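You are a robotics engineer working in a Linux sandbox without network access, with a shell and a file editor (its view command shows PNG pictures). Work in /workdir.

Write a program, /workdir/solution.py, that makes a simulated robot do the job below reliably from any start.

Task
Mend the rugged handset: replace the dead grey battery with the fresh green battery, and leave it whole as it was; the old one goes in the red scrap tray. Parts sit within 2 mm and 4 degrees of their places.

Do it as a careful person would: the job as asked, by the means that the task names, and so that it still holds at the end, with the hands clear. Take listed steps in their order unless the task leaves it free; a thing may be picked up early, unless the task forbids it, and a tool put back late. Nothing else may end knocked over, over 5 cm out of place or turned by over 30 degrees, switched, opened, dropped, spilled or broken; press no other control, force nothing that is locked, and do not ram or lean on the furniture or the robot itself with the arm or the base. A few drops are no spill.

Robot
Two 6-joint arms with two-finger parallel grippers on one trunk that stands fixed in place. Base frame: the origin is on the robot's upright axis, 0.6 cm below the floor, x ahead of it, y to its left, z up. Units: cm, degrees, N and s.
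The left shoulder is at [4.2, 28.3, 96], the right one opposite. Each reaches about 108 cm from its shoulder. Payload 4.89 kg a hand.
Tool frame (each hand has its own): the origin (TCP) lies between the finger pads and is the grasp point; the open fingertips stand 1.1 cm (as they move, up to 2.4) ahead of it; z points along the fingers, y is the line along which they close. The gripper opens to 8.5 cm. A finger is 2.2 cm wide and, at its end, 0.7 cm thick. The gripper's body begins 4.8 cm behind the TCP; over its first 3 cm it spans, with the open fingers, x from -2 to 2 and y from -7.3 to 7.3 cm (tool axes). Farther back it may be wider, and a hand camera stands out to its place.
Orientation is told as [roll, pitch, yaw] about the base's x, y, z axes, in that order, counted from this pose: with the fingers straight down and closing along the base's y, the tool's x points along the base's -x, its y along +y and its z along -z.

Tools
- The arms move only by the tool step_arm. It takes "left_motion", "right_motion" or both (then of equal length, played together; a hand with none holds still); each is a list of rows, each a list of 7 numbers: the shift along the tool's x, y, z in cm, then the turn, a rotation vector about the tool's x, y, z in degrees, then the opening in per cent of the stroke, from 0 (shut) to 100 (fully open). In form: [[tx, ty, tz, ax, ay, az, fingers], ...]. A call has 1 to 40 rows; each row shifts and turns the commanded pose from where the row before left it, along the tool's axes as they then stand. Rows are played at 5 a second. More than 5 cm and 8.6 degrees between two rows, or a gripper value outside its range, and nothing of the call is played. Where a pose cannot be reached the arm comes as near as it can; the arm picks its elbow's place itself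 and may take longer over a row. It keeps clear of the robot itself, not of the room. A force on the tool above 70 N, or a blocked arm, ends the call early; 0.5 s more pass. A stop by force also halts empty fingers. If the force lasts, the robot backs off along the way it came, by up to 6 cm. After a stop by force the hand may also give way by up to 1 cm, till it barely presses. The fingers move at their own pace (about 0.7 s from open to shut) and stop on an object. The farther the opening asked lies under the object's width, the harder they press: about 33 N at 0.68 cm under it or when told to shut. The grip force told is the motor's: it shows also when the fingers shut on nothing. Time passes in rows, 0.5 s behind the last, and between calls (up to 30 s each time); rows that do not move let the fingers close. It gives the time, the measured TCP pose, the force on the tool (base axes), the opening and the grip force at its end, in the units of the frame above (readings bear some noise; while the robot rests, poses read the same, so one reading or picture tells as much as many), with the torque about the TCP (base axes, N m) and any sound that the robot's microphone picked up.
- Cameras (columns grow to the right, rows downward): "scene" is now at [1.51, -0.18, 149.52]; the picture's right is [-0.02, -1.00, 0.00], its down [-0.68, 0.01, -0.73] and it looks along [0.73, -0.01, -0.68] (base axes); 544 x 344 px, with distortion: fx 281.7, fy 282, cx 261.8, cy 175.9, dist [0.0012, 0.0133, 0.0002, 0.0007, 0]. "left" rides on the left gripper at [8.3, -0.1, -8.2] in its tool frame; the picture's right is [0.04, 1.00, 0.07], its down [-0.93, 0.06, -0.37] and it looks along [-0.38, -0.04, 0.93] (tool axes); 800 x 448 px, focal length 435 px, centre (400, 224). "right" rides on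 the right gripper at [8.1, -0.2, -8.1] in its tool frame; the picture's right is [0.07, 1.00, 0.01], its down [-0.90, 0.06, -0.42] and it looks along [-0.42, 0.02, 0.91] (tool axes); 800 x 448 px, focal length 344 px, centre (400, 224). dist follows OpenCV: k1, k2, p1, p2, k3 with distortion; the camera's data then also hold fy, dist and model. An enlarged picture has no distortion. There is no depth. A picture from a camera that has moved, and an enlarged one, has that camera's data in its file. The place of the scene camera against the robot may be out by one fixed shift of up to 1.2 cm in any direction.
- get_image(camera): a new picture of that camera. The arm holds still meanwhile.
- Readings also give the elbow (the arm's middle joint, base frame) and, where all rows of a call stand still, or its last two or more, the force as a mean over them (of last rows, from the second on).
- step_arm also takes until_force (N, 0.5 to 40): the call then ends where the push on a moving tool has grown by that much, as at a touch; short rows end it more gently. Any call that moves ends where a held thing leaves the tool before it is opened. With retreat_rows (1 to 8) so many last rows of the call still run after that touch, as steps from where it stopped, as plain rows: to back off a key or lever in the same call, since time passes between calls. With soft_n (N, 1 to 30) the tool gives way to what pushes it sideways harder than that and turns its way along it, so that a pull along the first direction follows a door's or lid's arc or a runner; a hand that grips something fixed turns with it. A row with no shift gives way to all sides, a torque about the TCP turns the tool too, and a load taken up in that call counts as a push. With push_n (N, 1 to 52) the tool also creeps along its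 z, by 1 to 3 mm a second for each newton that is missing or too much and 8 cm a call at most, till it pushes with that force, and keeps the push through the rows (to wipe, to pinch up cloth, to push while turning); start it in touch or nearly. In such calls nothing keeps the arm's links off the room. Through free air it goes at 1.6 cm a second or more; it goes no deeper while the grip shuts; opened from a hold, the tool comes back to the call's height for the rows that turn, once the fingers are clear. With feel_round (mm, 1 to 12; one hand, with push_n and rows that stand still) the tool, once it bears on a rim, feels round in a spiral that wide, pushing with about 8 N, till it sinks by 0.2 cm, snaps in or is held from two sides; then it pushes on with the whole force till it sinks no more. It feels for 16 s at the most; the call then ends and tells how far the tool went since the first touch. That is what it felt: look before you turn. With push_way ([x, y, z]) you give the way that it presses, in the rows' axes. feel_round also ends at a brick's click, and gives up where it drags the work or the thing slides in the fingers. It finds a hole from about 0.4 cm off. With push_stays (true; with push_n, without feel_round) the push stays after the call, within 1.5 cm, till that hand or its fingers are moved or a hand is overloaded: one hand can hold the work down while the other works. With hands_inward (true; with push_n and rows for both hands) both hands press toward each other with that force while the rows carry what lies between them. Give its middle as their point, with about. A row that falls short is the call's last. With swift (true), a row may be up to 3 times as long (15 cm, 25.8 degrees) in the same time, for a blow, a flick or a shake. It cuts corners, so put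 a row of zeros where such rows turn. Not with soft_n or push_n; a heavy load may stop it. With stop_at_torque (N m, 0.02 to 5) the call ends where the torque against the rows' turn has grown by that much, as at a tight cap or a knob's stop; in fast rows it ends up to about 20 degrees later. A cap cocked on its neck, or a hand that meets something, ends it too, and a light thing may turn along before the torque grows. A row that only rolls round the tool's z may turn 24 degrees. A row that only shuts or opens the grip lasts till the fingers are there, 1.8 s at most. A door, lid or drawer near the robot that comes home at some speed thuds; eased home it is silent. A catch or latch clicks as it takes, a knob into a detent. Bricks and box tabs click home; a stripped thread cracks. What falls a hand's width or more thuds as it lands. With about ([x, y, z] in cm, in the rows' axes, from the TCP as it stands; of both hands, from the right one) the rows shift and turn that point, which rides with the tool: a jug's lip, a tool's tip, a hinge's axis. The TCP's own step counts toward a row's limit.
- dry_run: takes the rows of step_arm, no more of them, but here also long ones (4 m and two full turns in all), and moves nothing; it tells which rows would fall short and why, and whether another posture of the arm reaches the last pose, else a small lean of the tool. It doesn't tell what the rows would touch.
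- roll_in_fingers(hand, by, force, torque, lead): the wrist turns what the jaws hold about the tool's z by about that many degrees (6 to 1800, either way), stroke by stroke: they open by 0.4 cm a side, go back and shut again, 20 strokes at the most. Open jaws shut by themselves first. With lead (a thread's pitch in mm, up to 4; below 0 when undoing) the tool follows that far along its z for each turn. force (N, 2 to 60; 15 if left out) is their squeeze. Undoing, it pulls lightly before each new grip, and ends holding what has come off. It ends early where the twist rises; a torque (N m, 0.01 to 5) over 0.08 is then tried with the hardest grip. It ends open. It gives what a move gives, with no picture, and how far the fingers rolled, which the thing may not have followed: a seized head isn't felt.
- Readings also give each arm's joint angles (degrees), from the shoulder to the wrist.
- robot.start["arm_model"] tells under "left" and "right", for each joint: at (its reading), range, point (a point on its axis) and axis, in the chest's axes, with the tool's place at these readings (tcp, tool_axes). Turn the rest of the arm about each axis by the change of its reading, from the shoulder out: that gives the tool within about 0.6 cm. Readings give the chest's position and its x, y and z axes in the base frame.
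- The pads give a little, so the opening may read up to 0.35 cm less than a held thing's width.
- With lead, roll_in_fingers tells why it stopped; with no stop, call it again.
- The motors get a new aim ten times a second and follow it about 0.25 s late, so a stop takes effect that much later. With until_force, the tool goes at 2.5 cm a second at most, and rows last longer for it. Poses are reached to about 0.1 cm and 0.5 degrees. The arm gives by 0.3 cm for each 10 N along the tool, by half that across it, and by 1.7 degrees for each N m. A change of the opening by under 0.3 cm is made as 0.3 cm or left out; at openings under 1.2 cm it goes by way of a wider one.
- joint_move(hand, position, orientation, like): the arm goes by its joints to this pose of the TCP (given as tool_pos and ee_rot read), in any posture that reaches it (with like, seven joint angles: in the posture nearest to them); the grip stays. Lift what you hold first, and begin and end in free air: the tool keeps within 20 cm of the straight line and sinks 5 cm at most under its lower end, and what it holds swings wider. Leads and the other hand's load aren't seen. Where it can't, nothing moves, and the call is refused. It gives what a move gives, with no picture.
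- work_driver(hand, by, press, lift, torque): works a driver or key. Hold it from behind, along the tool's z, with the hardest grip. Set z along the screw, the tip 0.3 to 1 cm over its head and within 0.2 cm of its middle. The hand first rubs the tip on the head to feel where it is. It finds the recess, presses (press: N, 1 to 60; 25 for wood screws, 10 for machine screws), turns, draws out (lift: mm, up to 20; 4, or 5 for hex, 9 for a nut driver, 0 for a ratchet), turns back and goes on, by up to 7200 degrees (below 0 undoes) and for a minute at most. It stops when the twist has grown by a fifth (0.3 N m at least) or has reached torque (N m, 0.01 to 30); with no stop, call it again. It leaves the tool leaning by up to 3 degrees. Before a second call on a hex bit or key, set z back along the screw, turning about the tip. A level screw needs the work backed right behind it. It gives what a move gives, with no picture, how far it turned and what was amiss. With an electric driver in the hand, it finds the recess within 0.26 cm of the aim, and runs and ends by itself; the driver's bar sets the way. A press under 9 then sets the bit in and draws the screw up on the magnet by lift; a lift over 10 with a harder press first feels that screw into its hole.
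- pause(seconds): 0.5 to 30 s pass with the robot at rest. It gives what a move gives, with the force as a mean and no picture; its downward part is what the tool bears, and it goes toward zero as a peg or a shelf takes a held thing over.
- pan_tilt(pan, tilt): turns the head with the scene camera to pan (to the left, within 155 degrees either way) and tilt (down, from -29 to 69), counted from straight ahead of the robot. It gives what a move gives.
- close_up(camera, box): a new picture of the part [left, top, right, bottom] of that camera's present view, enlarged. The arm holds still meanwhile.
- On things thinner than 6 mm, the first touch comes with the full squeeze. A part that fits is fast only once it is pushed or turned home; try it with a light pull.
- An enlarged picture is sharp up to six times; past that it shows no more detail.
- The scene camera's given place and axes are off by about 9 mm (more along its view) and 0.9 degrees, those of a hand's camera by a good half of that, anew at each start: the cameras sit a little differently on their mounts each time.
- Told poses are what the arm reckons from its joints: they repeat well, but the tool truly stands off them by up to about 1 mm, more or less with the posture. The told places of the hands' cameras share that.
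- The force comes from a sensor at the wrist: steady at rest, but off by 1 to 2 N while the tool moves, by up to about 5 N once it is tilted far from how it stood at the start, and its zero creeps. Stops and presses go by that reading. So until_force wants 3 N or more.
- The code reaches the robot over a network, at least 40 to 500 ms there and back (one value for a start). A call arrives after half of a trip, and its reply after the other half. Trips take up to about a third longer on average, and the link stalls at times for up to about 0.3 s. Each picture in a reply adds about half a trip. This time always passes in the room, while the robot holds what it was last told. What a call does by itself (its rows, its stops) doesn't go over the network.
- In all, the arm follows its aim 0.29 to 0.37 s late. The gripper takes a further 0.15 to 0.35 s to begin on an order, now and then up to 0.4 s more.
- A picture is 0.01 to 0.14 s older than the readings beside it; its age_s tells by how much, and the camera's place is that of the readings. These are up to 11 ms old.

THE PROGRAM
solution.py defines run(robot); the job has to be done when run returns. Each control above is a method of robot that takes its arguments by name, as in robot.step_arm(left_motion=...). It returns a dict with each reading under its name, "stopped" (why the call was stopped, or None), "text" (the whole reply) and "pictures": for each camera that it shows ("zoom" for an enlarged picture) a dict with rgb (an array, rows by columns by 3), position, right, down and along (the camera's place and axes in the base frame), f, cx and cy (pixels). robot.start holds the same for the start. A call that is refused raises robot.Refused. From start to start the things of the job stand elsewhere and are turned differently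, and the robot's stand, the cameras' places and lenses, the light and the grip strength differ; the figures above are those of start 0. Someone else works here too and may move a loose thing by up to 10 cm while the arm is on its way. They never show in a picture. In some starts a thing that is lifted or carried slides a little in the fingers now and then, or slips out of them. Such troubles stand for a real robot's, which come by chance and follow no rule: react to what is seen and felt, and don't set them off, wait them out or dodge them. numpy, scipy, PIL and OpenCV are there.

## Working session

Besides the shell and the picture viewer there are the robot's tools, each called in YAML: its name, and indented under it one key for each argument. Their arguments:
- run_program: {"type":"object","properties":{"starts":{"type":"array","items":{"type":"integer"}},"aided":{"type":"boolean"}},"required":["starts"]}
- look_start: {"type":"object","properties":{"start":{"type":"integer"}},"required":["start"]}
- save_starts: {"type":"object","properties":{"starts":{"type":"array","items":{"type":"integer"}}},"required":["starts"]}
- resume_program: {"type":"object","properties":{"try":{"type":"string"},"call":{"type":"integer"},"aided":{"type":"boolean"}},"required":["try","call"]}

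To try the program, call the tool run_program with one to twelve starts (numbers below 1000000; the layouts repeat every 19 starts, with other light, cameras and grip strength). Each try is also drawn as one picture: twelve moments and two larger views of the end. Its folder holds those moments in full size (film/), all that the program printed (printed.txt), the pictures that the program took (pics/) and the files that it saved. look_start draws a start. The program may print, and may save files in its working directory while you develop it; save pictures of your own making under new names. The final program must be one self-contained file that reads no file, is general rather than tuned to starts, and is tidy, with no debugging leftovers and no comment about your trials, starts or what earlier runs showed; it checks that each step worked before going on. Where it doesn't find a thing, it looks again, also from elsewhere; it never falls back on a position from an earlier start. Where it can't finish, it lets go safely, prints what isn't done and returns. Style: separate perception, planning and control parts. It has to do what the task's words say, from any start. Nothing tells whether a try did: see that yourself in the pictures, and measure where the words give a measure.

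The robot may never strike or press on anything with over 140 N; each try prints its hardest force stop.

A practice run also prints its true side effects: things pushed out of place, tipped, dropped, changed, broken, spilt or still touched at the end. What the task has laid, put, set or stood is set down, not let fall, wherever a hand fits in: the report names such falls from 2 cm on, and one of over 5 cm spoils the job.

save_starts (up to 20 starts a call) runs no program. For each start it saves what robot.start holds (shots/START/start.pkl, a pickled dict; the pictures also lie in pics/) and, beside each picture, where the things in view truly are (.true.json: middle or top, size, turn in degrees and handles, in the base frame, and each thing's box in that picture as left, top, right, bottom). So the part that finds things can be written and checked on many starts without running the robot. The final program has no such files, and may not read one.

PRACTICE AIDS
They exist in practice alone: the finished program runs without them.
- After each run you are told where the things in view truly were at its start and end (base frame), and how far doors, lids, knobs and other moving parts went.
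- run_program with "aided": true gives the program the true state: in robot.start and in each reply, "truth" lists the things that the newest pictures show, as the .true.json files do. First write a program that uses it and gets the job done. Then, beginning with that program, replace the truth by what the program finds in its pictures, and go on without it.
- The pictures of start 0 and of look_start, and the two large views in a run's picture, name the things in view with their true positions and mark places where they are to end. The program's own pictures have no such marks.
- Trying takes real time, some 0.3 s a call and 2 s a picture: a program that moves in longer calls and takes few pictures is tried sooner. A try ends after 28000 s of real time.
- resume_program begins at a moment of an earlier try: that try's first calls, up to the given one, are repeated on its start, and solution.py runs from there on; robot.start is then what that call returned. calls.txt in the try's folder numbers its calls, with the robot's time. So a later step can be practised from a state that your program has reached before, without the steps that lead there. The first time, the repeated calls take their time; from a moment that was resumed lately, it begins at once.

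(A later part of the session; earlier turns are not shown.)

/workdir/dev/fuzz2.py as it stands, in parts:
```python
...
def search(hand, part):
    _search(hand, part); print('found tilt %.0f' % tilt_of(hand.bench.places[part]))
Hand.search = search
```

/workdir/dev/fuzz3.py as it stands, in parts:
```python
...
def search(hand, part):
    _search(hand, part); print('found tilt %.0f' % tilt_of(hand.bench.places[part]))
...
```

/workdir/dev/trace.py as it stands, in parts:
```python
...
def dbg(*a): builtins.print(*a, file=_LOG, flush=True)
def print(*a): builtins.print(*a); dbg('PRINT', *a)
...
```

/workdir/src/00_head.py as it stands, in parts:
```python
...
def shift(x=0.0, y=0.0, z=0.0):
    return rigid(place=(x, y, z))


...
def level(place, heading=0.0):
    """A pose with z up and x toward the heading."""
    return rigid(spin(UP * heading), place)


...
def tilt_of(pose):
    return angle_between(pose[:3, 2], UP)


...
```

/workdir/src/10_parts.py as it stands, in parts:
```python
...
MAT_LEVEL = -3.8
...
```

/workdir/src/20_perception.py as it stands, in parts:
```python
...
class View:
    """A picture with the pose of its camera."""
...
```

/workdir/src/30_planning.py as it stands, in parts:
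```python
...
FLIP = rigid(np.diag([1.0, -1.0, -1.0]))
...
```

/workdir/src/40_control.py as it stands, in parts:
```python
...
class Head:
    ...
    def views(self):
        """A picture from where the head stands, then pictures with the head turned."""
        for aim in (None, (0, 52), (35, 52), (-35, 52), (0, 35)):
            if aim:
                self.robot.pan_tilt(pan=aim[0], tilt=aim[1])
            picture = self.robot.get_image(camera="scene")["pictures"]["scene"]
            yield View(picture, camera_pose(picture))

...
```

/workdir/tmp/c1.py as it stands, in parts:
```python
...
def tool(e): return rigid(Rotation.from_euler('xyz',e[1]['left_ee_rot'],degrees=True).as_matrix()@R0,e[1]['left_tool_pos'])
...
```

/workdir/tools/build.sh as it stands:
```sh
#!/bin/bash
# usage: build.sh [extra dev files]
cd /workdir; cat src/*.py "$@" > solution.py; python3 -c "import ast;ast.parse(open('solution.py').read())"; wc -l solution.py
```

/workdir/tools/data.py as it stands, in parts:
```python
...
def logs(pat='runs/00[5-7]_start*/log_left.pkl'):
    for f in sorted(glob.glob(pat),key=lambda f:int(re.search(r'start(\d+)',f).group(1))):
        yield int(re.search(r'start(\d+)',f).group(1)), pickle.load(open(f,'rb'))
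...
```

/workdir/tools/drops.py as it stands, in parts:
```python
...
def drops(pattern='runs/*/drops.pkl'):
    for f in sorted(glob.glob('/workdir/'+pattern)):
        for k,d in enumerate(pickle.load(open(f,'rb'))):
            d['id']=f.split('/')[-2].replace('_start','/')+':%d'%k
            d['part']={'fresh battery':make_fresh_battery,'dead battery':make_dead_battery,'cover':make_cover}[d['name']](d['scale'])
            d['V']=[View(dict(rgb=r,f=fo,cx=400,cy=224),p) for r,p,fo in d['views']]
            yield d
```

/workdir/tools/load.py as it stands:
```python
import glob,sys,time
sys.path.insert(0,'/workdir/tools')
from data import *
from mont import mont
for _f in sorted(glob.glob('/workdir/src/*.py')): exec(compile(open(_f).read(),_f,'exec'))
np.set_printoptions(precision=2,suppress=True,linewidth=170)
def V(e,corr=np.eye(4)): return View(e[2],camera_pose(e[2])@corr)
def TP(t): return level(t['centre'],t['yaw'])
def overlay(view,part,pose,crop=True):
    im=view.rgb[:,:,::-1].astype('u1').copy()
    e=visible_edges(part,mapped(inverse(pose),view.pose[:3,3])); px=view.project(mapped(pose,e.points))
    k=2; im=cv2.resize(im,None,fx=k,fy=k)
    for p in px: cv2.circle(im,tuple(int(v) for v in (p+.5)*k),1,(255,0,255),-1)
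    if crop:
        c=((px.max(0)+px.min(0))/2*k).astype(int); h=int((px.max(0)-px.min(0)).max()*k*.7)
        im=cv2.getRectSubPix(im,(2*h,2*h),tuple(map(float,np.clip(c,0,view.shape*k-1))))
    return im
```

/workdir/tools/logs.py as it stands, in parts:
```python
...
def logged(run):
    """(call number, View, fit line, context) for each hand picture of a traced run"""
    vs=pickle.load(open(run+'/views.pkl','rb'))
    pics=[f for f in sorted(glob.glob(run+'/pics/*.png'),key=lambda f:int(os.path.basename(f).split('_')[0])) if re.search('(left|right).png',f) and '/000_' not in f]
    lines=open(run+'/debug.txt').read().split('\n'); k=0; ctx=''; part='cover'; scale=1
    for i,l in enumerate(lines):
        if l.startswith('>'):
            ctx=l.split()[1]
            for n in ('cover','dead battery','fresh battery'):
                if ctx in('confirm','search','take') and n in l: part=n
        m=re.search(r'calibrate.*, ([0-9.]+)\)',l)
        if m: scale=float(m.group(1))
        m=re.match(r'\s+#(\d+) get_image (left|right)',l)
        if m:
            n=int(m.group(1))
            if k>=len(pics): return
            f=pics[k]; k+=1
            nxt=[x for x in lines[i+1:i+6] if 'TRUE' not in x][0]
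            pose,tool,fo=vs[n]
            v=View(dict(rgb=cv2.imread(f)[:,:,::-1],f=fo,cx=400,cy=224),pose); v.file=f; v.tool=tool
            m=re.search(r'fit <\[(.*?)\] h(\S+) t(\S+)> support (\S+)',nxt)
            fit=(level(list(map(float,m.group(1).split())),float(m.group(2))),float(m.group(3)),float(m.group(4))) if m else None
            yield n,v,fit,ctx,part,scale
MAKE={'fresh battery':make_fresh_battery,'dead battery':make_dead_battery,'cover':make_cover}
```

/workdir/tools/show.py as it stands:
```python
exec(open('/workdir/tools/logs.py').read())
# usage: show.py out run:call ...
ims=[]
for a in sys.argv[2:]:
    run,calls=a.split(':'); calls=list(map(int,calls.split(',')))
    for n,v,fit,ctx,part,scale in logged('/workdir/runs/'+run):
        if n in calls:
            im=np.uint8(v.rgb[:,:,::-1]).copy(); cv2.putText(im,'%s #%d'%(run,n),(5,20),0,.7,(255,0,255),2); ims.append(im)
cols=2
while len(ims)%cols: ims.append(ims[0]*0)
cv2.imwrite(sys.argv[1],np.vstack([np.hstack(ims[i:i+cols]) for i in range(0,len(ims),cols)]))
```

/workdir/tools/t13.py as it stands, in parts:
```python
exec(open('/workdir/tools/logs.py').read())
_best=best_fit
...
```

run_program:
  starts: [190,191,192,193,194,195,196,197,198,199,200,201]

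```text
start 190: the program ran to its end; ended at 274 s after 154 calls; force stops 0; side effects: none; picture: runs/020_start190/film.png
truly, at the start (base frame, cm): fresh green battery middle [71.6, 4.0, 75.0], turned 88.0 degrees; yellow battery cover middle [84.3, 9.4, 78.1], turned -76.0 degrees; cell tray top [86.3, -7.8, 75.0], turned -82.0 degrees; blue lead middle [68.1, 40.2, 74.8]; blue plug middle [76.4, 46.3, 75.3], turned -87.0 degrees; blue plug middle [81.6, 43.5, 75.2], turned -60.0 degrees; white lead middle [68.2, 55.5, 74.8]; white plug middle [78.8, 54.2, 75.1], turned -82.0 degrees; white plug middle [77.8, 63.9, 75.1], turned -60.0 degrees
truly, at the end (base frame, cm): fresh green battery middle [84.0, 10.5, 78.0], turned -76.0 degrees; yellow battery cover middle [84.3, 9.4, 78.1], turned -76.0 degrees; dead grey battery middle [86.3, -7.8, 75.4], turned -83.0 degrees; cell tray top [86.3, -7.8, 75.0], turned -82.0 degrees
Setback: stopped in row 9 (left hand): the held thing left the tool; the commanded pose is now the measured one
Setback: stopped in row 12 (left hand): the held thing left the tool; the commanded pose is now the measured one
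Done: the handset is whole with the fresh battery, and the dead one is in the tray.
calls 154 time 274.3

start 191: the program ran to its end; ended at 184 s after 121 calls; force stops 0; side effects: none; picture: runs/020_start191/film.png
truly, at the start (base frame, cm): fresh green battery middle [40.3, 14.3, 74.5], turned -176.0 degrees; yellow battery cover middle [56.1, 9.5, 77.8], turned -77.0 degrees; cell tray top [59.7, -8.2, 74.4], turned -88.0 degrees; red scrap tray middle [59.7, -8.2, 75.3], turned -88.0 degrees; leaflet middle [75.8, 21.2, 87.0], turned -81.0 degrees; blue plug middle [54.4, 45.8, 74.7], turned -80.0 degrees; blue plug middle [53.9, 47.6, 74.7], turned -60.0 degrees; blue lead middle [42.5, 47.4, 74.2]
truly, at the end (base frame, cm): fresh green battery middle [55.9, 10.6, 77.6], turned -78.0 degrees; yellow battery cover middle [56.1, 9.5, 77.8], turned -77.0 degrees; dead grey battery middle [59.8, -8.1, 74.9], turned -88.0 degrees; cell tray top [59.7, -8.2, 74.4], turned -88.0 degrees
Done: the handset is whole with the fresh battery, and the dead one is in the tray.
calls 121 time 183.7

start 192: the program ran to its end; ended at 182 s after 120 calls; force stops 0; side effects: none; picture: runs/020_start192/film.png
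truly, at the start (base frame, cm): fresh green battery middle [44.9, 18.3, 75.0], turned -116.0 degrees; yellow battery cover middle [41.9, -3.9, 78.5], turned -90.0 degrees; cell tray top [38.4, -24.4, 74.9], turned -84.0 degrees; leaflet middle [66.6, -6.3, 87.1], turned -83.0 degrees; red scrap tray middle [38.4, -24.4, 75.8], turned -84.0 degrees; blue plug middle [43.0, 31.3, 75.1], turned -110.0 degrees; blue plug middle [49.3, 40.8, 75.1], turned -51.0 degrees; blue lead middle [35.1, 34.9, 74.7]
truly, at the end (base frame, cm): fresh green battery middle [41.9, -2.7, 78.3], turned -90.0 degrees; yellow battery cover middle [41.9, -3.9, 78.5], turned -90.0 degrees; dead grey battery middle [38.4, -24.3, 75.4], turned -85.0 degrees; cell tray top [38.4, -24.4, 74.9], turned -84.0 degrees; white lead middle [36.5, 52.5, 74.7]; white plug middle [42.3, 44.0, 75.0], turned -158.0 degrees; blue lead middle [35.1, 34.9, 74.7]
Done: the handset is whole with the fresh battery, and the dead one is in the tray.
calls 120 time 182.4

start 193: the program ran to its end; ended at 236 s after 120 calls; force stops 0; side effects: none; picture: runs/020_start193/film.png
truly, at the start (base frame, cm): fresh green battery middle [89.5, 9.2, 74.2], turned 26.0 degrees; yellow battery cover middle [73.1, -0.2, 77.7], turned -148.0 degrees; cell tray top [56.0, -9.5, 74.1], turned -162.0 degrees; leaflet middle [88.0, -24.5, 87.2], turned -151.0 degrees; red scrap tray middle [56.0, -9.5, 75.0], turned -162.0 degrees
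truly, at the end (base frame, cm): fresh green battery middle [74.2, 0.4, 77.6], turned -148.0 degrees; yellow battery cover middle [73.1, -0.2, 77.7], turned -148.0 degrees; dead grey battery middle [56.2, -9.5, 74.6], turned -162.0 degrees; cell tray top [56.0, -9.5, 74.1], turned -162.0 degrees
Done: the handset is whole with the fresh battery, and the dead one is in the tray.
calls 120 time 235.6

start 194: the program ran to its end; ended at 186 s after 118 calls; force stops 0; side effects: none; picture: runs/020_start194/film.png
truly, at the start (base frame, cm): fresh green battery middle [51.6, -1.1, 75.1], turned 29.0 degrees; yellow battery cover middle [42.4, 5.1, 78.4], turned -89.0 degrees; cell tray top [40.4, -16.4, 75.0], turned -94.0 degrees; leaflet middle [70.6, 10.6, 88.5], turned -95.0 degrees; blue plug middle [52.5, 37.4, 75.3], turned -122.0 degrees; blue plug middle [43.7, 44.7, 75.3], turned -89.0 degrees; white plug middle [48.3, 52.4, 75.2], turned -89.0 degrees; red scrap tray middle [40.4, -16.4, 75.9], turned -94.0 degrees; blue lead middle [37.4, 39.3, 74.9]; white plug middle [48.3, 57.2, 75.2], turned -89.0 degrees
truly, at the end (base frame, cm): fresh green battery middle [42.4, 6.3, 78.3], turned -90.0 degrees; yellow battery cover middle [42.4, 5.1, 78.4], turned -89.0 degrees; dead grey battery middle [40.5, -16.4, 75.5], turned -94.0 degrees; cell tray top [40.4, -16.4, 75.0], turned -94.0 degrees; blue lead middle [37.4, 39.3, 74.9]; white lead middle [37.4, 54.7, 74.9]; blue plug middle [43.7, 44.7, 75.3], turned -89.0 degrees
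Done: the handset is whole with the fresh battery, and the dead one is in the tray.
calls 118 time 186.1

start 195: the program ran to its end; ended at 201 s after 120 calls; force stops 0; side effects: none; picture: runs/020_start195/film.png
truly, at the start (base frame, cm): fresh green battery middle [63.5, 18.7, 74.8], turned 125.0 degrees; yellow battery cover middle [64.8, 1.8, 78.3], turned -104.0 degrees; cell tray top [56.5, -17.8, 74.7], turned -93.0 degrees; red scrap tray middle [56.5, -17.8, 75.5], turned -93.0 degrees; blue plug middle [75.5, 36.0, 74.9], turned -98.0 degrees; blue lead middle [70.6, 43.5, 74.6]
truly, at the end (base frame, cm): fresh green battery middle [65.1, 3.0, 78.2], turned -104.0 degrees; yellow battery cover middle [64.8, 1.8, 78.3], turned -104.0 degrees; dead grey battery middle [56.4, -17.8, 75.2], turned -93.0 degrees; cell tray top [56.5, -17.8, 74.7], turned -93.0 degrees
Done: the handset is whole with the fresh battery, and the dead one is in the tray.
calls 120 time 201.1

start 196: the program ran to its end; ended at 188 s after 118 calls; force stops 0; side effects: none; picture: runs/020_start196/film.png
truly, at the start (base frame, cm): fresh green battery middle [67.9, 17.8, 73.6], turned 15.0 degrees; yellow battery cover middle [64.2, 1.5, 77.0], turned -84.0 degrees; cell tray top [66.1, -17.3, 73.5], turned -70.0 degrees; red scrap tray middle [66.1, -17.3, 74.4], turned -70.0 degrees; blue plug middle [64.2, 37.7, 73.8], turned -148.0 degrees; blue lead middle [56.0, 40.3, 73.5]; blue plug middle [68.7, 40.5, 73.8], turned -101.0 degrees; white lead middle [51.5, 45.2, 73.4]; white plug middle [63.1, 47.0, 73.6], turned -99.0 degrees; white plug middle [57.9, 53.4, 73.6], turned -57.0 degrees;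 leaflet middle [86.5, 9.1, 85.5], turned -75.0 degrees
truly, at the end (base frame, cm): fresh green battery middle [64.1, 2.7, 76.9], turned -84.0 degrees; yellow battery cover middle [64.2, 1.5, 77.0], turned -83.0 degrees; dead grey battery middle [66.0, -17.2, 74.0], turned -70.0 degrees; cell tray top [66.1, -17.3, 73.5], turned -70.0 degrees
Done: the handset is whole with the fresh battery, and the dead one is in the tray.
calls 118 time 188.4

start 197: the program ran to its end; ended at 201 s after 118 calls; force stops 0; side effects: none; picture: runs/020_start197/film.png
truly, at the start (base frame, cm): fresh green battery middle [36.0, -17.3, 75.2], turned 87.0 degrees; yellow battery cover middle [44.5, -7.2, 78.5], turned -89.0 degrees; cell tray top [40.8, -26.6, 75.1], turned -79.0 degrees; leaflet middle [68.5, -4.3, 87.5], turned -77.0 degrees; blue plug middle [54.2, 26.9, 75.4], turned -123.0 degrees; blue plug middle [54.5, 31.5, 75.4], turned -106.0 degrees; blue lead middle [42.5, 31.9, 74.9]
truly, at the end (base frame, cm): fresh green battery middle [44.6, -6.0, 78.5], turned -89.0 degrees; yellow battery cover middle [44.5, -7.2, 78.5], turned -89.0 degrees; dead grey battery middle [40.9, -26.5, 75.6], turned -79.0 degrees; cell tray top [40.8, -26.6, 75.1], turned -79.0 degrees; white lead middle [38.7, 42.3, 74.9]
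Done: the handset is whole with the fresh battery, and the dead one is in the tray.
calls 118 time 200.4

start 198: the program ran to its end; ended at 221 s after 136 calls; force stops 0; side effects: none; picture: runs/020_start198/film.png
truly, at the start (base frame, cm): fresh green battery middle [33.1, 14.3, 75.3], turned -74.0 degrees; yellow battery cover middle [49.3, 7.4, 78.6], turned -80.0 degrees; cell tray top [49.9, -14.4, 75.2], turned -91.0 degrees; blue plug middle [54.1, 44.2, 75.5], turned -51.0 degrees; red scrap tray middle [49.9, -14.4, 76.1], turned -91.0 degrees; blue plug middle [46.6, 48.6, 75.5], turned -133.0 degrees; blue lead middle [40.4, 41.9, 75.0]; white plug middle [45.3, 57.6, 75.3], turned -85.0 degrees; leaflet middle [71.0, 7.5, 87.2], turned -97.0 degrees; white plug middle [41.4, 59.5, 75.3], turned -62.0 degrees; white lead middle [34.6, 52.9, 75.0]
truly, at the end (base frame, cm): fresh green battery middle [49.2, 8.6, 78.4], turned -80.0 degrees; yellow battery cover middle [49.3, 7.4, 78.6], turned -80.0 degrees; dead grey battery middle [49.9, -14.4, 75.7], turned -91.0 degrees; cell tray top [49.9, -14.4, 75.2], turned -91.0 degrees; white lead middle [34.6, 52.9, 75.0]; blue lead middle [40.4, 41.9, 75.0]
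Setback: stopped in row 7 (right hand): the held thing left the tool; the commanded pose is now the measured one
Done: the handset is whole with the fresh battery, and the dead one is in the tray.
calls 136 time 221.2

start 199: the program ran to its end; ended at 242 s after 155 calls; force stops 0; side effects: none; picture: runs/020_start199/film.png
truly, at the start (base frame, cm): fresh green battery middle [46.0, 15.9, 75.4], turned 161.0 degrees; yellow battery cover middle [56.2, -10.3, 78.7], turned -97.0 degrees; cell tray top [53.6, -29.3, 75.3], turned -78.0 degrees; blue lead middle [54.5, 23.4, 75.2]; red scrap tray middle [53.6, -29.3, 76.2], turned -78.0 degrees; blue plug middle [66.7, 24.5, 75.6], turned -97.0 degrees; blue plug middle [66.1, 25.9, 75.6], turned -98.0 degrees; white lead middle [62.0, 34.1, 75.2]; white plug middle [72.5, 34.7, 75.5], turned -64.0 degrees; leaflet middle [76.8, -7.9, 88.1], turned -90.0 degrees
truly, at the end (base frame, cm): fresh green battery middle [56.3, -9.1, 78.5], turned -97.0 degrees; yellow battery cover middle [56.2, -10.3, 78.7], turned -97.0 degrees; dead grey battery middle [53.6, -29.2, 75.8], turned -79.0 degrees; cell tray top [53.6, -29.3, 75.3], turned -78.0 degrees
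Setback: stopped in row 6 (right hand): the held thing left the tool; the commanded pose is now the measured one
Setback: stopped in row 9 (right hand): the held thing left the tool; the commanded pose is now the measured one
Done: the handset is whole with the fresh battery, and the dead one is in the tray.
calls 155 time 242.1

start 200: the program ran to its end; ended at 195 s after 120 calls; force stops 0; side effects: none; picture: runs/020_start200/film.png
truly, at the start (base frame, cm): fresh green battery middle [53.5, 26.1, 74.4], turned -59.0 degrees; yellow battery cover middle [58.3, -4.3, 77.6], turned -86.0 degrees; cell tray top [58.5, -25.3, 74.3], turned -71.0 degrees; red scrap tray middle [58.5, -25.3, 75.2], turned -71.0 degrees; blue plug middle [59.8, 28.2, 74.6], turned -116.0 degrees; blue lead middle [48.8, 33.6, 74.2]; blue plug middle [61.7, 36.6, 74.6], turned -86.0 degrees; white lead middle [49.6, 40.1, 74.2]; white plug middle [61.6, 38.8, 74.5], turned -100.0 degrees; leaflet middle [79.4, 3.1, 88.3], turned -84.0 degrees
truly, at the end (base frame, cm): fresh green battery middle [58.2, -3.2, 77.5], turned -86.0 degrees; yellow battery cover middle [58.3, -4.3, 77.6], turned -86.0 degrees; dead grey battery middle [58.5, -25.2, 74.8], turned -71.0 degrees; cell tray top [58.5, -25.3, 74.3], turned -71.0 degrees
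Done: the handset is whole with the fresh battery, and the dead one is in the tray.
calls 120 time 194.9

start 201: the program ran to its end; ended at 212 s after 118 calls; force stops 0; side effects: none; picture: runs/020_start201/film.png
truly, at the start (base frame, cm): fresh green battery middle [76.3, 6.2, 75.4], turned 94.0 degrees; yellow battery cover middle [62.2, 6.0, 78.9], turned -131.0 degrees; cell tray top [49.6, -6.2, 75.3], turned -137.0 degrees; red scrap tray middle [49.6, -6.2, 76.2], turned -137.0 degrees; blue lead middle [77.2, 37.4, 75.1]; leaflet middle [88.1, -8.4, 89.0], turned -129.0 degrees
truly, at the end (base frame, cm): fresh green battery middle [63.1, 7.0, 78.8], turned -131.0 degrees; yellow battery cover middle [62.2, 6.0, 78.9], turned -131.0 degrees; dead grey battery middle [49.5, -6.2, 75.8], turned -137.0 degrees; cell tray top [49.6, -6.2, 75.3], turned -137.0 degrees
Done: the handset is whole with the fresh battery, and the dead one is in the tray.
calls 118 time 212.2
```

```bash
cd /workdir && cp -r src tmp/src_v2 && cat > tools/stats.py <<'EOF'
import sys,glob,re,collections,numpy as np
for run in sorted(sum((glob.glob('/workdir/runs/'+a+'*') for a in sys.argv[1:]),[])):
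    L=open(run+'/debug.txt').read().split('\n'); ctx=''; part='cover'; low=collections.defaultdict(lambda:1); ev=[]; pull=0; press=0; side=0; cpu=0
    for i,l in enumerate(L):
        if l.startswith('>'):
            ctx=l.split()[1]
            for n in ('cover','dead','fresh'):
                if ctx in('confirm','search','take') and n in l: part=n
            if ctx in('search','search_tray'): ev.append('search:'+part)
        m=re.search(r'fit (None|<).* support (\S+) of (\d+)',l)
        if m:
            key=(part[0]+('H' if 'HOLD' in L[i+1] else 'S' if ctx=='survey' else 'W' if ctx=='search' else ''))
            if m.group(1)=='None': ev.append('none:%s:%s'%(key,m.group(2)))
            else: low[key]=min(low[key],float(m.group(2)))
        if 'SLID' in l: ev.append(re.sub(r' +',' ',l.strip()))
        if 'Setback' in l: ev.append(('slip:'+part) if 'left the tool' in l else l[15:60])
        if 'confirm False' in l: ev.append('moved:'+part)
        if 'lower False' in l: ev.append('ride:'+part)
        m=re.search(r'F \[(.*?)\]',l)
        if m:
            f=list(map(float,m.group(1).split(','))); pull=min(pull,f[2]); press=max(press,f[2]); side=max(side,np.hypot(*f[:2]))
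    print(run.split('start')[-1],' '.join('%s%.0f'%(k,100*v) for k,v in sorted(low.items())),'F %.0f %.0f %.0f'%(pull,press,side),*ev)
EOF
python3 tools/stats.py 020
```

```text
190 c90 cH86 cS88 d80 dH92 f92 fH90 fW75 F -1 13 3 slip:fresh search:fresh slip:fresh search:fresh
191 c95 cH90 cS92 d99 dH90 f95 fH89 F -1 28 9 HOLD cover [-0.04 -0.02 -0.68] [0.02 0.08 0.3 ] SLID HOLD cover [-0.03 -0.05 -0.64] [-0.04 -0.18 0.25] SLID
192 c92 cH90 cS93 d98 dH93 f93 fH91 F -1 25 8 HOLD cover [-0.06 0. -0.51] [ 0.01 -0.83 0.2 ] SLID
193 c93 cH88 cS93 d98 dH91 f91 fH90 F -1 19 3 HOLD cover [-0.01 0.06 -0.59] [-0.17 -0.37 -0.33] SLID
194 c87 cH84 cS88 d88 dH90 f82 fH90 F -1 18 2
195 c95 cH90 cS84 d98 dH90 f97 fH87 F -1 23 7
196 c92 cH85 cS90 d94 dH87 f88 fH90 F -1 16 6
197 c90 cH90 cS91 d94 dH88 f83 fH91 F -1 16 5
198 c91 cH85 cS90 d96 dH93 f97 fH88 fW78 F -1 16 4 slip:fresh search:fresh
199 c96 cH91 cS88 d97 dH88 f95 fH83 fW89 F -1 20 6 slip:fresh search:fresh slip:fresh search:fresh
200 c92 cH86 cS94 d99 dH84 f95 fH83 F -0 24 7
201 c84 cH84 cS87 d84 dH90 f80 fH87 F -1 16 5
```

```bash
cd /workdir && python3 - <<'EOF'
import glob,re,numpy as np,os
for run in sorted(glob.glob('runs/0*')):
    if not os.path.exists(run+'/debug.txt'): continue
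    L=open(run+'/debug.txt').read().split('\n'); ctx=''; part=''; ev=[]; z=0; last=None
    for i,l in enumerate(L):
        if l.startswith('>'):
            ctx=l.split()[1]
            if ctx=='take':
                part=l.split()[2]; m=re.search(r'<\[(.*?)\]',l); last=np.linalg.norm(list(map(float,m.group(1).split()))) if m else None
        m=re.match(r'\s+#\d+ \S+ [lr] \d+ (feel)? \[(.*?)\]',l)
        if m: tool=np.array(list(map(float,m.group(2).split(','))))
        m=re.search(r'fit <\[(.*?)\]',l)
        if m and ctx in('lower','insert') and last:
            d=np.linalg.norm(np.array(list(map(float,m.group(1).split())))-tool)
            if abs(d-last)>.25: ev.append('%s slid %.2f'%(part,d-last))
            last=d
        if 'PRINT' in l and 'left the tool' in l: ev.append(part+' OUT')
    if ev: print(run[5:],ev)
EOF
```

```text
012_start0 ['fresh slid 0.46']
012_start2 ['fresh OUT']
012_start9 ['dead slid 0.51']
013_start12 ['dead OUT', 'dead OUT', 'dead slid 0.38']
013_start14 ['cover slid 0.57', 'fresh OUT', 'fresh OUT', 'fresh slid 0.32']
013_start18 ['cover slid 0.47', 'fresh slid 0.28']
016_start20 ['fresh OUT']
017_start21 ['dead OUT', 'dead slid 0.40', 'fresh OUT', 'fresh OUT']
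017_start25 ['fresh slid 0.34']
018_start22 ['fresh slid 0.31']
018_start27 ['fresh slid 0.36']
018_start28 ['fresh OUT']
019_start29 ['dead slid 0.38', 'cover slid 0.43']
019_start30 ['fresh slid 0.49', 'cover slid 0.45']
020_start190 ['fresh OUT', 'fresh OUT']
020_start191 ['cover slid 0.68', 'cover slid 0.65']
020_start192 ['cover slid 0.51']
020_start193 ['cover slid 0.59']
020_start198 ['fresh OUT']
020_start199 ['fresh OUT', 'fresh OUT']
```

```bash
cd /workdir && python3 - <<'EOF'
s=open('dev/fuzz2.py').read()
s=s.replace("print('found tilt %.0f' % tilt_of(hand.bench.places[part]))","_SEEN.append('%s%.0f' % (part.name[0], tilt_of(hand.bench.places[part]))); dbg('PRINT found', _SEEN[-1])")
s+='''_SEEN = []
def print(*a):
    t = ' '.join(map(str, a)); dbg('PRINT', t)
    if t.startswith('Setback'):
        if 'FUZZ' not in t: _SEEN.append('slip' if 'left the tool' in t else '[' + t[13:40] + ']')
    elif t.startswith('calls'): builtins.print(*_SEEN[:30])
    else: builtins.print(t[:5] if t.startswith('Done') else t)
'''
open('dev/fuzz2.py','w').write(s)
EOF
tools/build.sh dev/trace.py dev/fuzz2.py
```

```text
1595 solution.py
```

run_program:
  starts: [38,41,42,45,50,51,54,56]
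  aided: true

```text
start 38: the program ran to its end; ended at 315 s after 122 calls; force stops 0; side effects: none; picture: runs/021_start38/film.png
truly, at the start (base frame, cm): fresh green battery middle [71.6, 4.0, 75.0], turned 88.0 degrees; yellow battery cover middle [84.3, 9.4, 78.1], turned -76.0 degrees; cell tray top [86.3, -7.8, 75.0], turned -82.0 degrees; blue lead middle [68.1, 40.2, 74.8]; blue plug middle [76.4, 46.3, 75.3], turned -87.0 degrees; white lead middle [68.2, 55.5, 74.8]; blue plug middle [81.6, 43.5, 75.2], turned -60.0 degrees
truly, at the end (base frame, cm): fresh green battery middle [71.6, 4.0, 75.0], turned 88.0 degrees; yellow battery cover middle [70.9, 17.3, 75.2], turned -76.0 degrees; dead grey battery middle [87.3, 13.8, 76.3], turned -75.0 degrees; cell tray top [86.3, -7.8, 75.0], turned -82.0 degrees
Stopped: the dead battery is nowhere to be seen. Not done: put the dead battery in the scrap tray; lay the fresh battery in the handset; put the cover back on.
d0

start 41: the program ran to its end; ended at 483 s after 261 calls; force stops 0; side effects: none; picture: runs/021_start41/film.png
truly, at the start (base frame, cm): fresh green battery middle [89.5, 9.2, 74.2], turned 26.0 degrees; yellow battery cover middle [73.1, -0.3, 77.7], turned -148.0 degrees; cell tray top [56.0, -9.5, 74.1], turned -162.0 degrees; leaflet middle [88.0, -24.5, 87.2], turned -151.0 degrees; red scrap tray middle [56.0, -9.5, 75.0], turned -162.0 degrees
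truly, at the end (base frame, cm): fresh green battery middle [74.2, 0.3, 77.6], turned -148.0 degrees; yellow battery cover middle [73.1, -0.3, 77.7], turned -148.0 degrees; dead grey battery middle [55.8, -9.4, 74.6], turned -162.0 degrees; cell tray top [56.0, -9.5, 74.1], turned -162.0 degrees
Done:
d180 d159 f41 f0 f0

start 42: the program ran to its end; ended at 570 s after 265 calls; force stops 0; side effects: none; picture: runs/021_start42/film.png
truly, at the start (base frame, cm): fresh green battery middle [51.6, -1.1, 75.1], turned 29.0 degrees; yellow battery cover middle [42.4, 5.1, 78.4], turned -89.0 degrees; cell tray top [40.4, -16.4, 75.0], turned -94.0 degrees; leaflet middle [70.6, 10.6, 88.5], turned -95.0 degrees; blue plug middle [52.5, 37.4, 75.3], turned -122.0 degrees; red scrap tray middle [40.4, -16.4, 75.9], turned -94.0 degrees; blue plug middle [43.7, 44.7, 75.3], turned -88.0 degrees; blue lead middle [37.4, 39.3, 74.9]; white plug middle [48.3, 52.4, 75.2], turned -89.0 degrees; white plug middle [48.3, 57.2, 75.2], turned -89.0 degrees; white lead middle [37.4, 54.7, 74.9]
truly, at the end (base frame, cm): fresh green battery middle [42.5, 6.3, 78.3], turned -90.0 degrees; yellow battery cover middle [42.4, 5.1, 78.4], turned -89.0 degrees; dead grey battery middle [40.5, -16.4, 75.5], turned -94.0 degrees; cell tray top [40.4, -16.4, 75.0], turned -94.0 degrees; blue lead middle [37.4, 39.3, 74.9]; white lead middle [37.4, 54.7, 74.9]
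Done:
d21 d180 f0 f12 f24

start 45: the program ran to its end; ended at 490 s after 268 calls; force stops 0; side effects: none; picture: runs/021_start45/film.png
truly, at the start (base frame, cm): fresh green battery middle [36.0, -17.3, 75.2], turned 87.0 degrees; yellow battery cover middle [44.5, -7.2, 78.5], turned -89.0 degrees; cell tray top [40.8, -26.6, 75.1], turned -79.0 degrees; leaflet middle [68.5, -4.3, 87.5], turned -77.0 degrees; blue plug middle [54.2, 26.9, 75.4], turned -123.0 degrees; red scrap tray middle [40.8, -26.6, 76.0], turned -79.0 degrees; blue plug middle [54.5, 31.5, 75.4], turned -106.0 degrees; blue lead middle [42.5, 31.9, 74.9]; white plug middle [49.7, 40.2, 75.2], turned -89.0 degrees; white plug middle [49.6, 45.0, 75.2], turned -89.0 degrees; white lead middle [38.7, 42.3, 74.9]
truly, at the end (base frame, cm): fresh green battery middle [44.5, -6.0, 78.4], turned -89.0 degrees; yellow battery cover middle [44.5, -7.2, 78.5], turned -89.0 degrees; dead grey battery middle [41.0, -26.5, 75.6], turned 100.0 degrees; cell tray top [40.8, -26.6, 75.1], turned -79.0 degrees; white lead middle [38.7, 42.3, 74.9]
Done:
d180 d0 f90 f13 f20

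start 50: the program ran to its end; ended at 271 s after 101 calls; force stops 0; side effects: none; picture: runs/021_start50/film.png
truly, at the start (base frame, cm): fresh green battery middle [51.1, 16.2, 74.8], turned -17.0 degrees; yellow battery cover middle [65.2, 3.4, 78.1], turned -75.0 degrees; cell tray top [66.4, -17.8, 74.7], turned -81.0 degrees; leaflet middle [86.9, 16.0, 87.2], turned -84.0 degrees; blue plug middle [58.9, 34.8, 75.0], turned -30.0 degrees; blue plug middle [60.9, 41.9, 75.0], turned -88.0 degrees; blue lead middle [49.6, 33.6, 74.5]; red scrap tray middle [66.4, -17.8, 75.6], turned -81.0 degrees; white plug middle [61.8, 50.8, 74.8], turned -31.0 degrees; white lead middle [49.9, 47.8, 74.5]; white plug middle [55.6, 55.2, 74.8], turned -86.0 degrees
truly, at the end (base frame, cm): fresh green battery middle [51.1, 16.2, 74.8], turned -17.0 degrees; yellow battery cover middle [54.8, -0.4, 74.9], turned -75.0 degrees; dead grey battery middle [71.2, 3.2, 76.4], turned 175.0 degrees; cell tray top [66.4, -17.8, 74.7], turned -81.0 degrees
Stopped: the dead battery is nowhere to be seen. Not done: put the dead battery in the scrap tray; lay the fresh battery in the handset; put the cover back on.

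start 51: the program ran to its end; ended at 458 s after 240 calls; force stops 0; side effects: none; picture: runs/021_start51/film.png
truly, at the start (base frame, cm): fresh green battery middle [64.5, -11.4, 74.2], turned 63.0 degrees; yellow battery cover middle [57.5, -3.9, 77.5], turned -100.0 degrees; cell tray top [50.7, -23.4, 74.1], turned -110.0 degrees; red scrap tray middle [50.7, -23.4, 74.9], turned -110.0 degrees; blue lead middle [61.8, 29.7, 73.9]; blue plug middle [70.9, 28.5, 74.3], turned -42.0 degrees; leaflet middle [80.9, -7.6, 87.0], turned -99.0 degrees; blue plug middle [75.5, 35.4, 74.3], turned -80.0 degrees
truly, at the end (base frame, cm): fresh green battery middle [57.7, -2.8, 77.3], turned -100.0 degrees; yellow battery cover middle [57.5, -3.9, 77.5], turned -100.0 degrees; dead grey battery middle [50.6, -23.4, 74.5], turned -20.0 degrees; cell tray top [50.7, -23.4, 74.1], turned -110.0 degrees
Done:
d32 d19 f16 f0 f0

start 54: the program ran to its end; ended at 514 s after 280 calls; force stops 0; side effects: none; picture: runs/021_start54/film.png
truly, at the start (base frame, cm): fresh green battery middle [48.8, 39.2, 73.5], turned -55.0 degrees; yellow battery cover middle [51.2, 19.2, 76.7], turned -79.0 degrees; cell tray top [54.4, -1.4, 73.4], turned -68.0 degrees; red scrap tray middle [54.4, -1.4, 74.3], turned -68.0 degrees; blue lead middle [41.6, 55.3, 73.2]; blue plug middle [52.2, 54.1, 73.7], turned -77.0 degrees; blue plug middle [55.2, 56.5, 73.7], turned -104.0 degrees; white plug middle [43.8, 63.7, 73.5], turned -107.0 degrees; leaflet middle [74.0, 24.9, 87.1], turned -94.0 degrees; white lead middle [35.5, 70.1, 73.2]
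truly, at the end (base frame, cm): fresh green battery middle [51.0, 20.4, 76.5], turned -79.0 degrees; yellow battery cover middle [51.2, 19.2, 76.7], turned -79.0 degrees; dead grey battery middle [54.2, -1.3, 73.9], turned 23.0 degrees; cell tray top [54.3, -1.4, 73.4], turned -68.0 degrees
Done:
d0 d15 f90 f39 f15

start 56: the program ran to its end; ended at 552 s after 275 calls; force stops 0; side effects: none; picture: runs/021_start56/film.png
truly, at the start (base frame, cm): fresh green battery middle [59.0, 7.8, 74.5], turned 83.0 degrees; yellow battery cover middle [73.2, 9.8, 78.0], turned -93.0 degrees; cell tray top [70.4, -8.7, 74.4], turned -91.0 degrees; blue lead middle [66.5, 44.9, 74.2]; red scrap tray middle [70.4, -8.7, 75.2], turned -91.0 degrees; blue plug middle [79.1, 45.0, 74.6], turned -63.0 degrees; blue plug middle [75.5, 51.7, 74.6], turned -35.0 degrees; white lead middle [71.3, 59.5, 74.2]; white plug middle [82.1, 56.5, 74.5], turned -93.0 degrees
truly, at the end (base frame, cm): fresh green battery middle [72.7, -8.1, 75.4], turned -86.0 degrees; yellow battery cover middle [61.3, 21.3, 74.6], turned -93.0 degrees; dead grey battery middle [68.6, -9.4, 74.9], turned -86.0 degrees; cell tray top [68.9, -9.4, 74.4], turned -86.0 degrees
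Stopped: too many setbacks. Not done: lay the fresh battery in the handset; put the cover back on.
d29 d33 f13 f17 [fingers did not close on th] [fingers did not close on th] [fingers did not get down be] [fingers did not get down be] [fingers did not get down be] [fingers did not get down be] [fingers did not get down be] [fingers did not close on th] [fingers did not close on th] [fingers did not close on th] [fingers did not get down be] [fingers did not close on th]
```

```bash
cd /workdir && cat > tools/lastsearch.sh <<'EOF'
#!/bin/bash
# calls of the first three pictures of the last search
n=$(grep -n "^> search" runs/$1/debug.txt | tail -1 | cut -d: -f1)
tail -n +$n runs/$1/debug.txt | grep get_image | head -3 | sed 's/.*#\([0-9]*\) .*/\1/' | paste -sd,
EOF
chmod +x tools/lastsearch.sh; for r in 021_start38 021_start50; do grep "TRUE dead" runs/$r/debug.txt | tail -1; done; grep "TRUE fresh" runs/021_start56/debug.txt | tail -1
sed -i 's/^cols=2/cols=3; ims=[cv2.resize(i[:,130:670],None,fx=1,fy=1) for i in ims]/; s/(5,20)/(135,20)/' tools/show.py
python3 tools/show.py tmp/a.png 021_start38:$(tools/lastsearch.sh 021_start38) 021_start50:$(tools/lastsearch.sh 021_start50) 021_start56:$(tools/lastsearch.sh 021_start56)
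```

```text
          TRUE dead grey battery [87.3, 13.8, 76.3] -75.0 53
          TRUE dead grey battery [71.2, 3.2, 76.4] 175.0 30
          TRUE fresh green battery [72.7, -8.1, 75.4] -86.0 14
```

View /workdir/tmp/a.png

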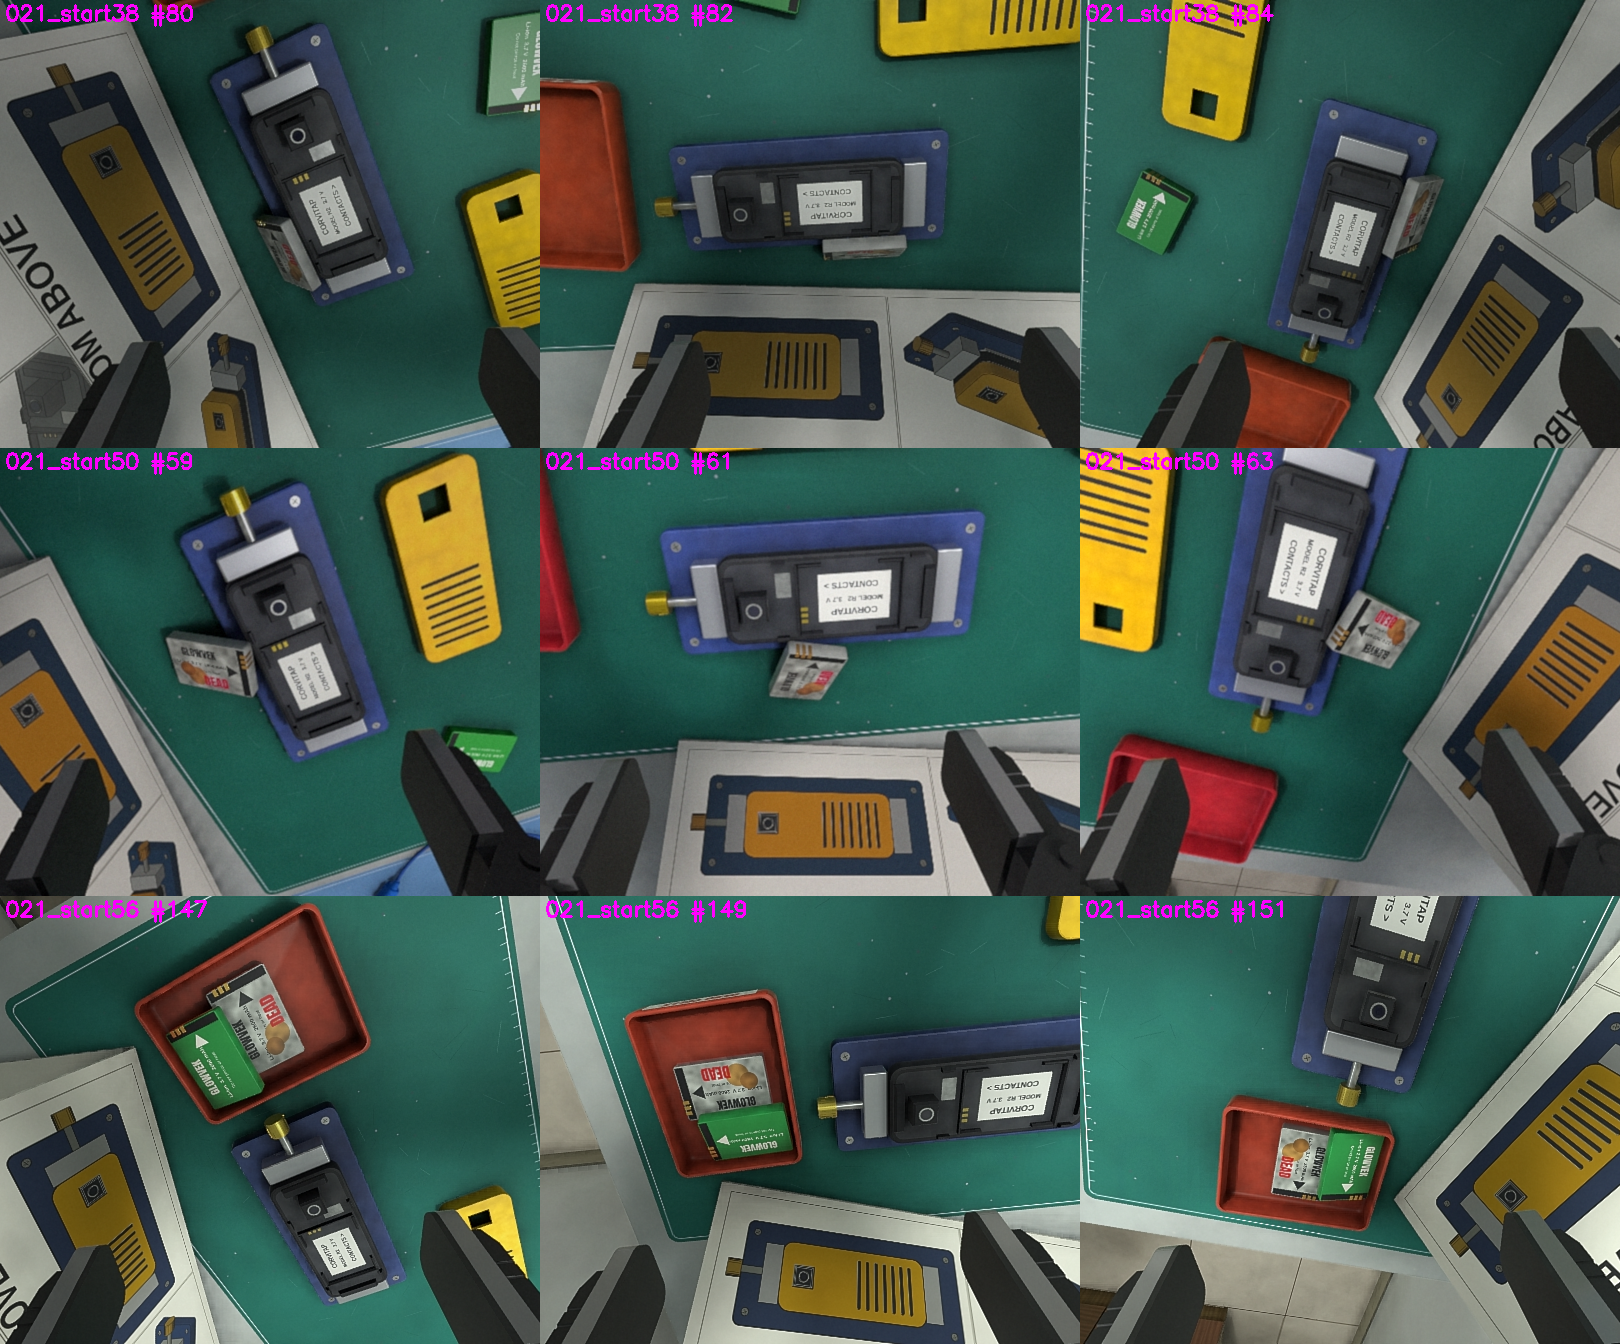

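```bash
cd /workdir && cat > tools/mkset.py <<'EOF'
exec(open('/workdir/tools/logs.py').read())
os.makedirs('/workdir/tmp/set',exist_ok=True)
def save(id,d):
    pickle.dump(d,open('/workdir/tmp/set/%s.pkl'%id,'wb'))
for f in sorted(glob.glob('/workdir/runs/016*/drops.pkl')):
    for k,d in enumerate(pickle.load(open(f,'rb'))): save('016_%s_%d'%(f.split('start')[1][:2],k),d)
for run in sorted(glob.glob('/workdir/runs/0*')):
    if run.split('/')[-1]<'017' or not os.path.exists(run+'/views.pkl'): continue
    L=open(run+'/debug.txt').read().split('\n')
    if not any('TRUE' in l for l in L): continue
    want={}; true={}; cur=None
    for l in L:
        m=re.search(r'TRUE (\w+).*\[(.*)\] (\S+) (\S+)',l)
        if m: true[m.group(1)]=(list(map(float,m.group(2).split(','))),float(m.group(3)),float(m.group(4)))
        m=re.search(r'calibrate \(<.*?>, <\[(.*?)\] h(\S+) .*, ([0-9.]+)\)',l)
        if m: home=level(list(map(float,m.group(1).split())),float(m.group(2))); scale=float(m.group(3)); first=True
        m=re.search(r'< touch_top (\S+)',l)
        if m and first: home[2,3]=float(m.group(1))-.6*scale; first=False
        if l.startswith('> search '): cur=(l[9:].strip(),[])
        m=re.match(r'\s+#(\d+) get_image',l)
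        if m and cur: cur[1].append(int(m.group(1)))
        if l.startswith('  fit') and cur:
            t=true[{'c':'yellow','f':'fresh','d':'dead'}[cur[0][0]]]
            if not any(w[1]==t for w in want.values()): want[tuple(cur[1])]=(cur[0],t)
            cur=None
    vs={n:v for n,v,*_ in logged(run) if any(n in k for k in want)}
    for k,(name,t) in want.items():
        if not all(n in vs for n in k): continue
        Vs=[vs[n] for n in k]; mat=home[2,3]+MAT_LEVEL*scale
        place=np.mean([(v.tool@FLIP@shift(-3.6,0,-20))[:3,3] for v in Vs],axis=0); place[2]=mat
        save(run.split('/')[-1].replace('start','')+'_%d'%k[0],dict(name=name,scale=scale,mat=mat,place=place,true=t,home=home,views=[(np.uint8(v.rgb),v.pose,v.focal) for v in Vs]))
EOF
python3 tools/mkset.py; ls tmp/set | wc -l
cat > tools/dset.py <<'EOF'
exec(open('/workdir/tools/logs.py').read())
cv2.setNumThreads(1)
def dset(keys=(),half=None):
    for i,f in enumerate(sorted(glob.glob('/workdir/tmp/set/*.pkl'))):
        id=os.path.basename(f)[:-4]
        if keys and not any(k in id for k in keys): continue
        if half is not None and i%2!=half: continue
        d=pickle.load(open(f,'rb')); d['id']=id; d['part']=MAKE[d['name']](d['scale'])
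        d['V']=[View(dict(rgb=r,f=fo,cx=400,cy=224),p) for r,p,fo in d['views']]
        yield d
EOF
python3 - <<'EOF'
exec(open('/workdir/tools/dset.py').read())
D=[(d['name'][0],d['true'][2],np.linalg.norm((d['true'][0]-d['place'])[:2]),d['true'][0][2]-d['mat']) for d in dset()]
print(np.histogram([x[1] for x in D],[0,3,20,40,60,85,95,120,150,177,181])[0], np.sort([x[2] for x in D])[-15:], np.sort([x[3] for x in D])[-10:])
EOF
```

```text
130
[24 25 48  7  0  3  1  2  6 14] [ 5.87  5.91  6.11  6.36  6.4   6.42  6.57  6.64  6.67  6.99  7.45  7.88  8.36  9.18 11.83] [3.37 3.54 3.62 3.83 3.92 3.95 4.04 4.16 4.18 4.72]
```

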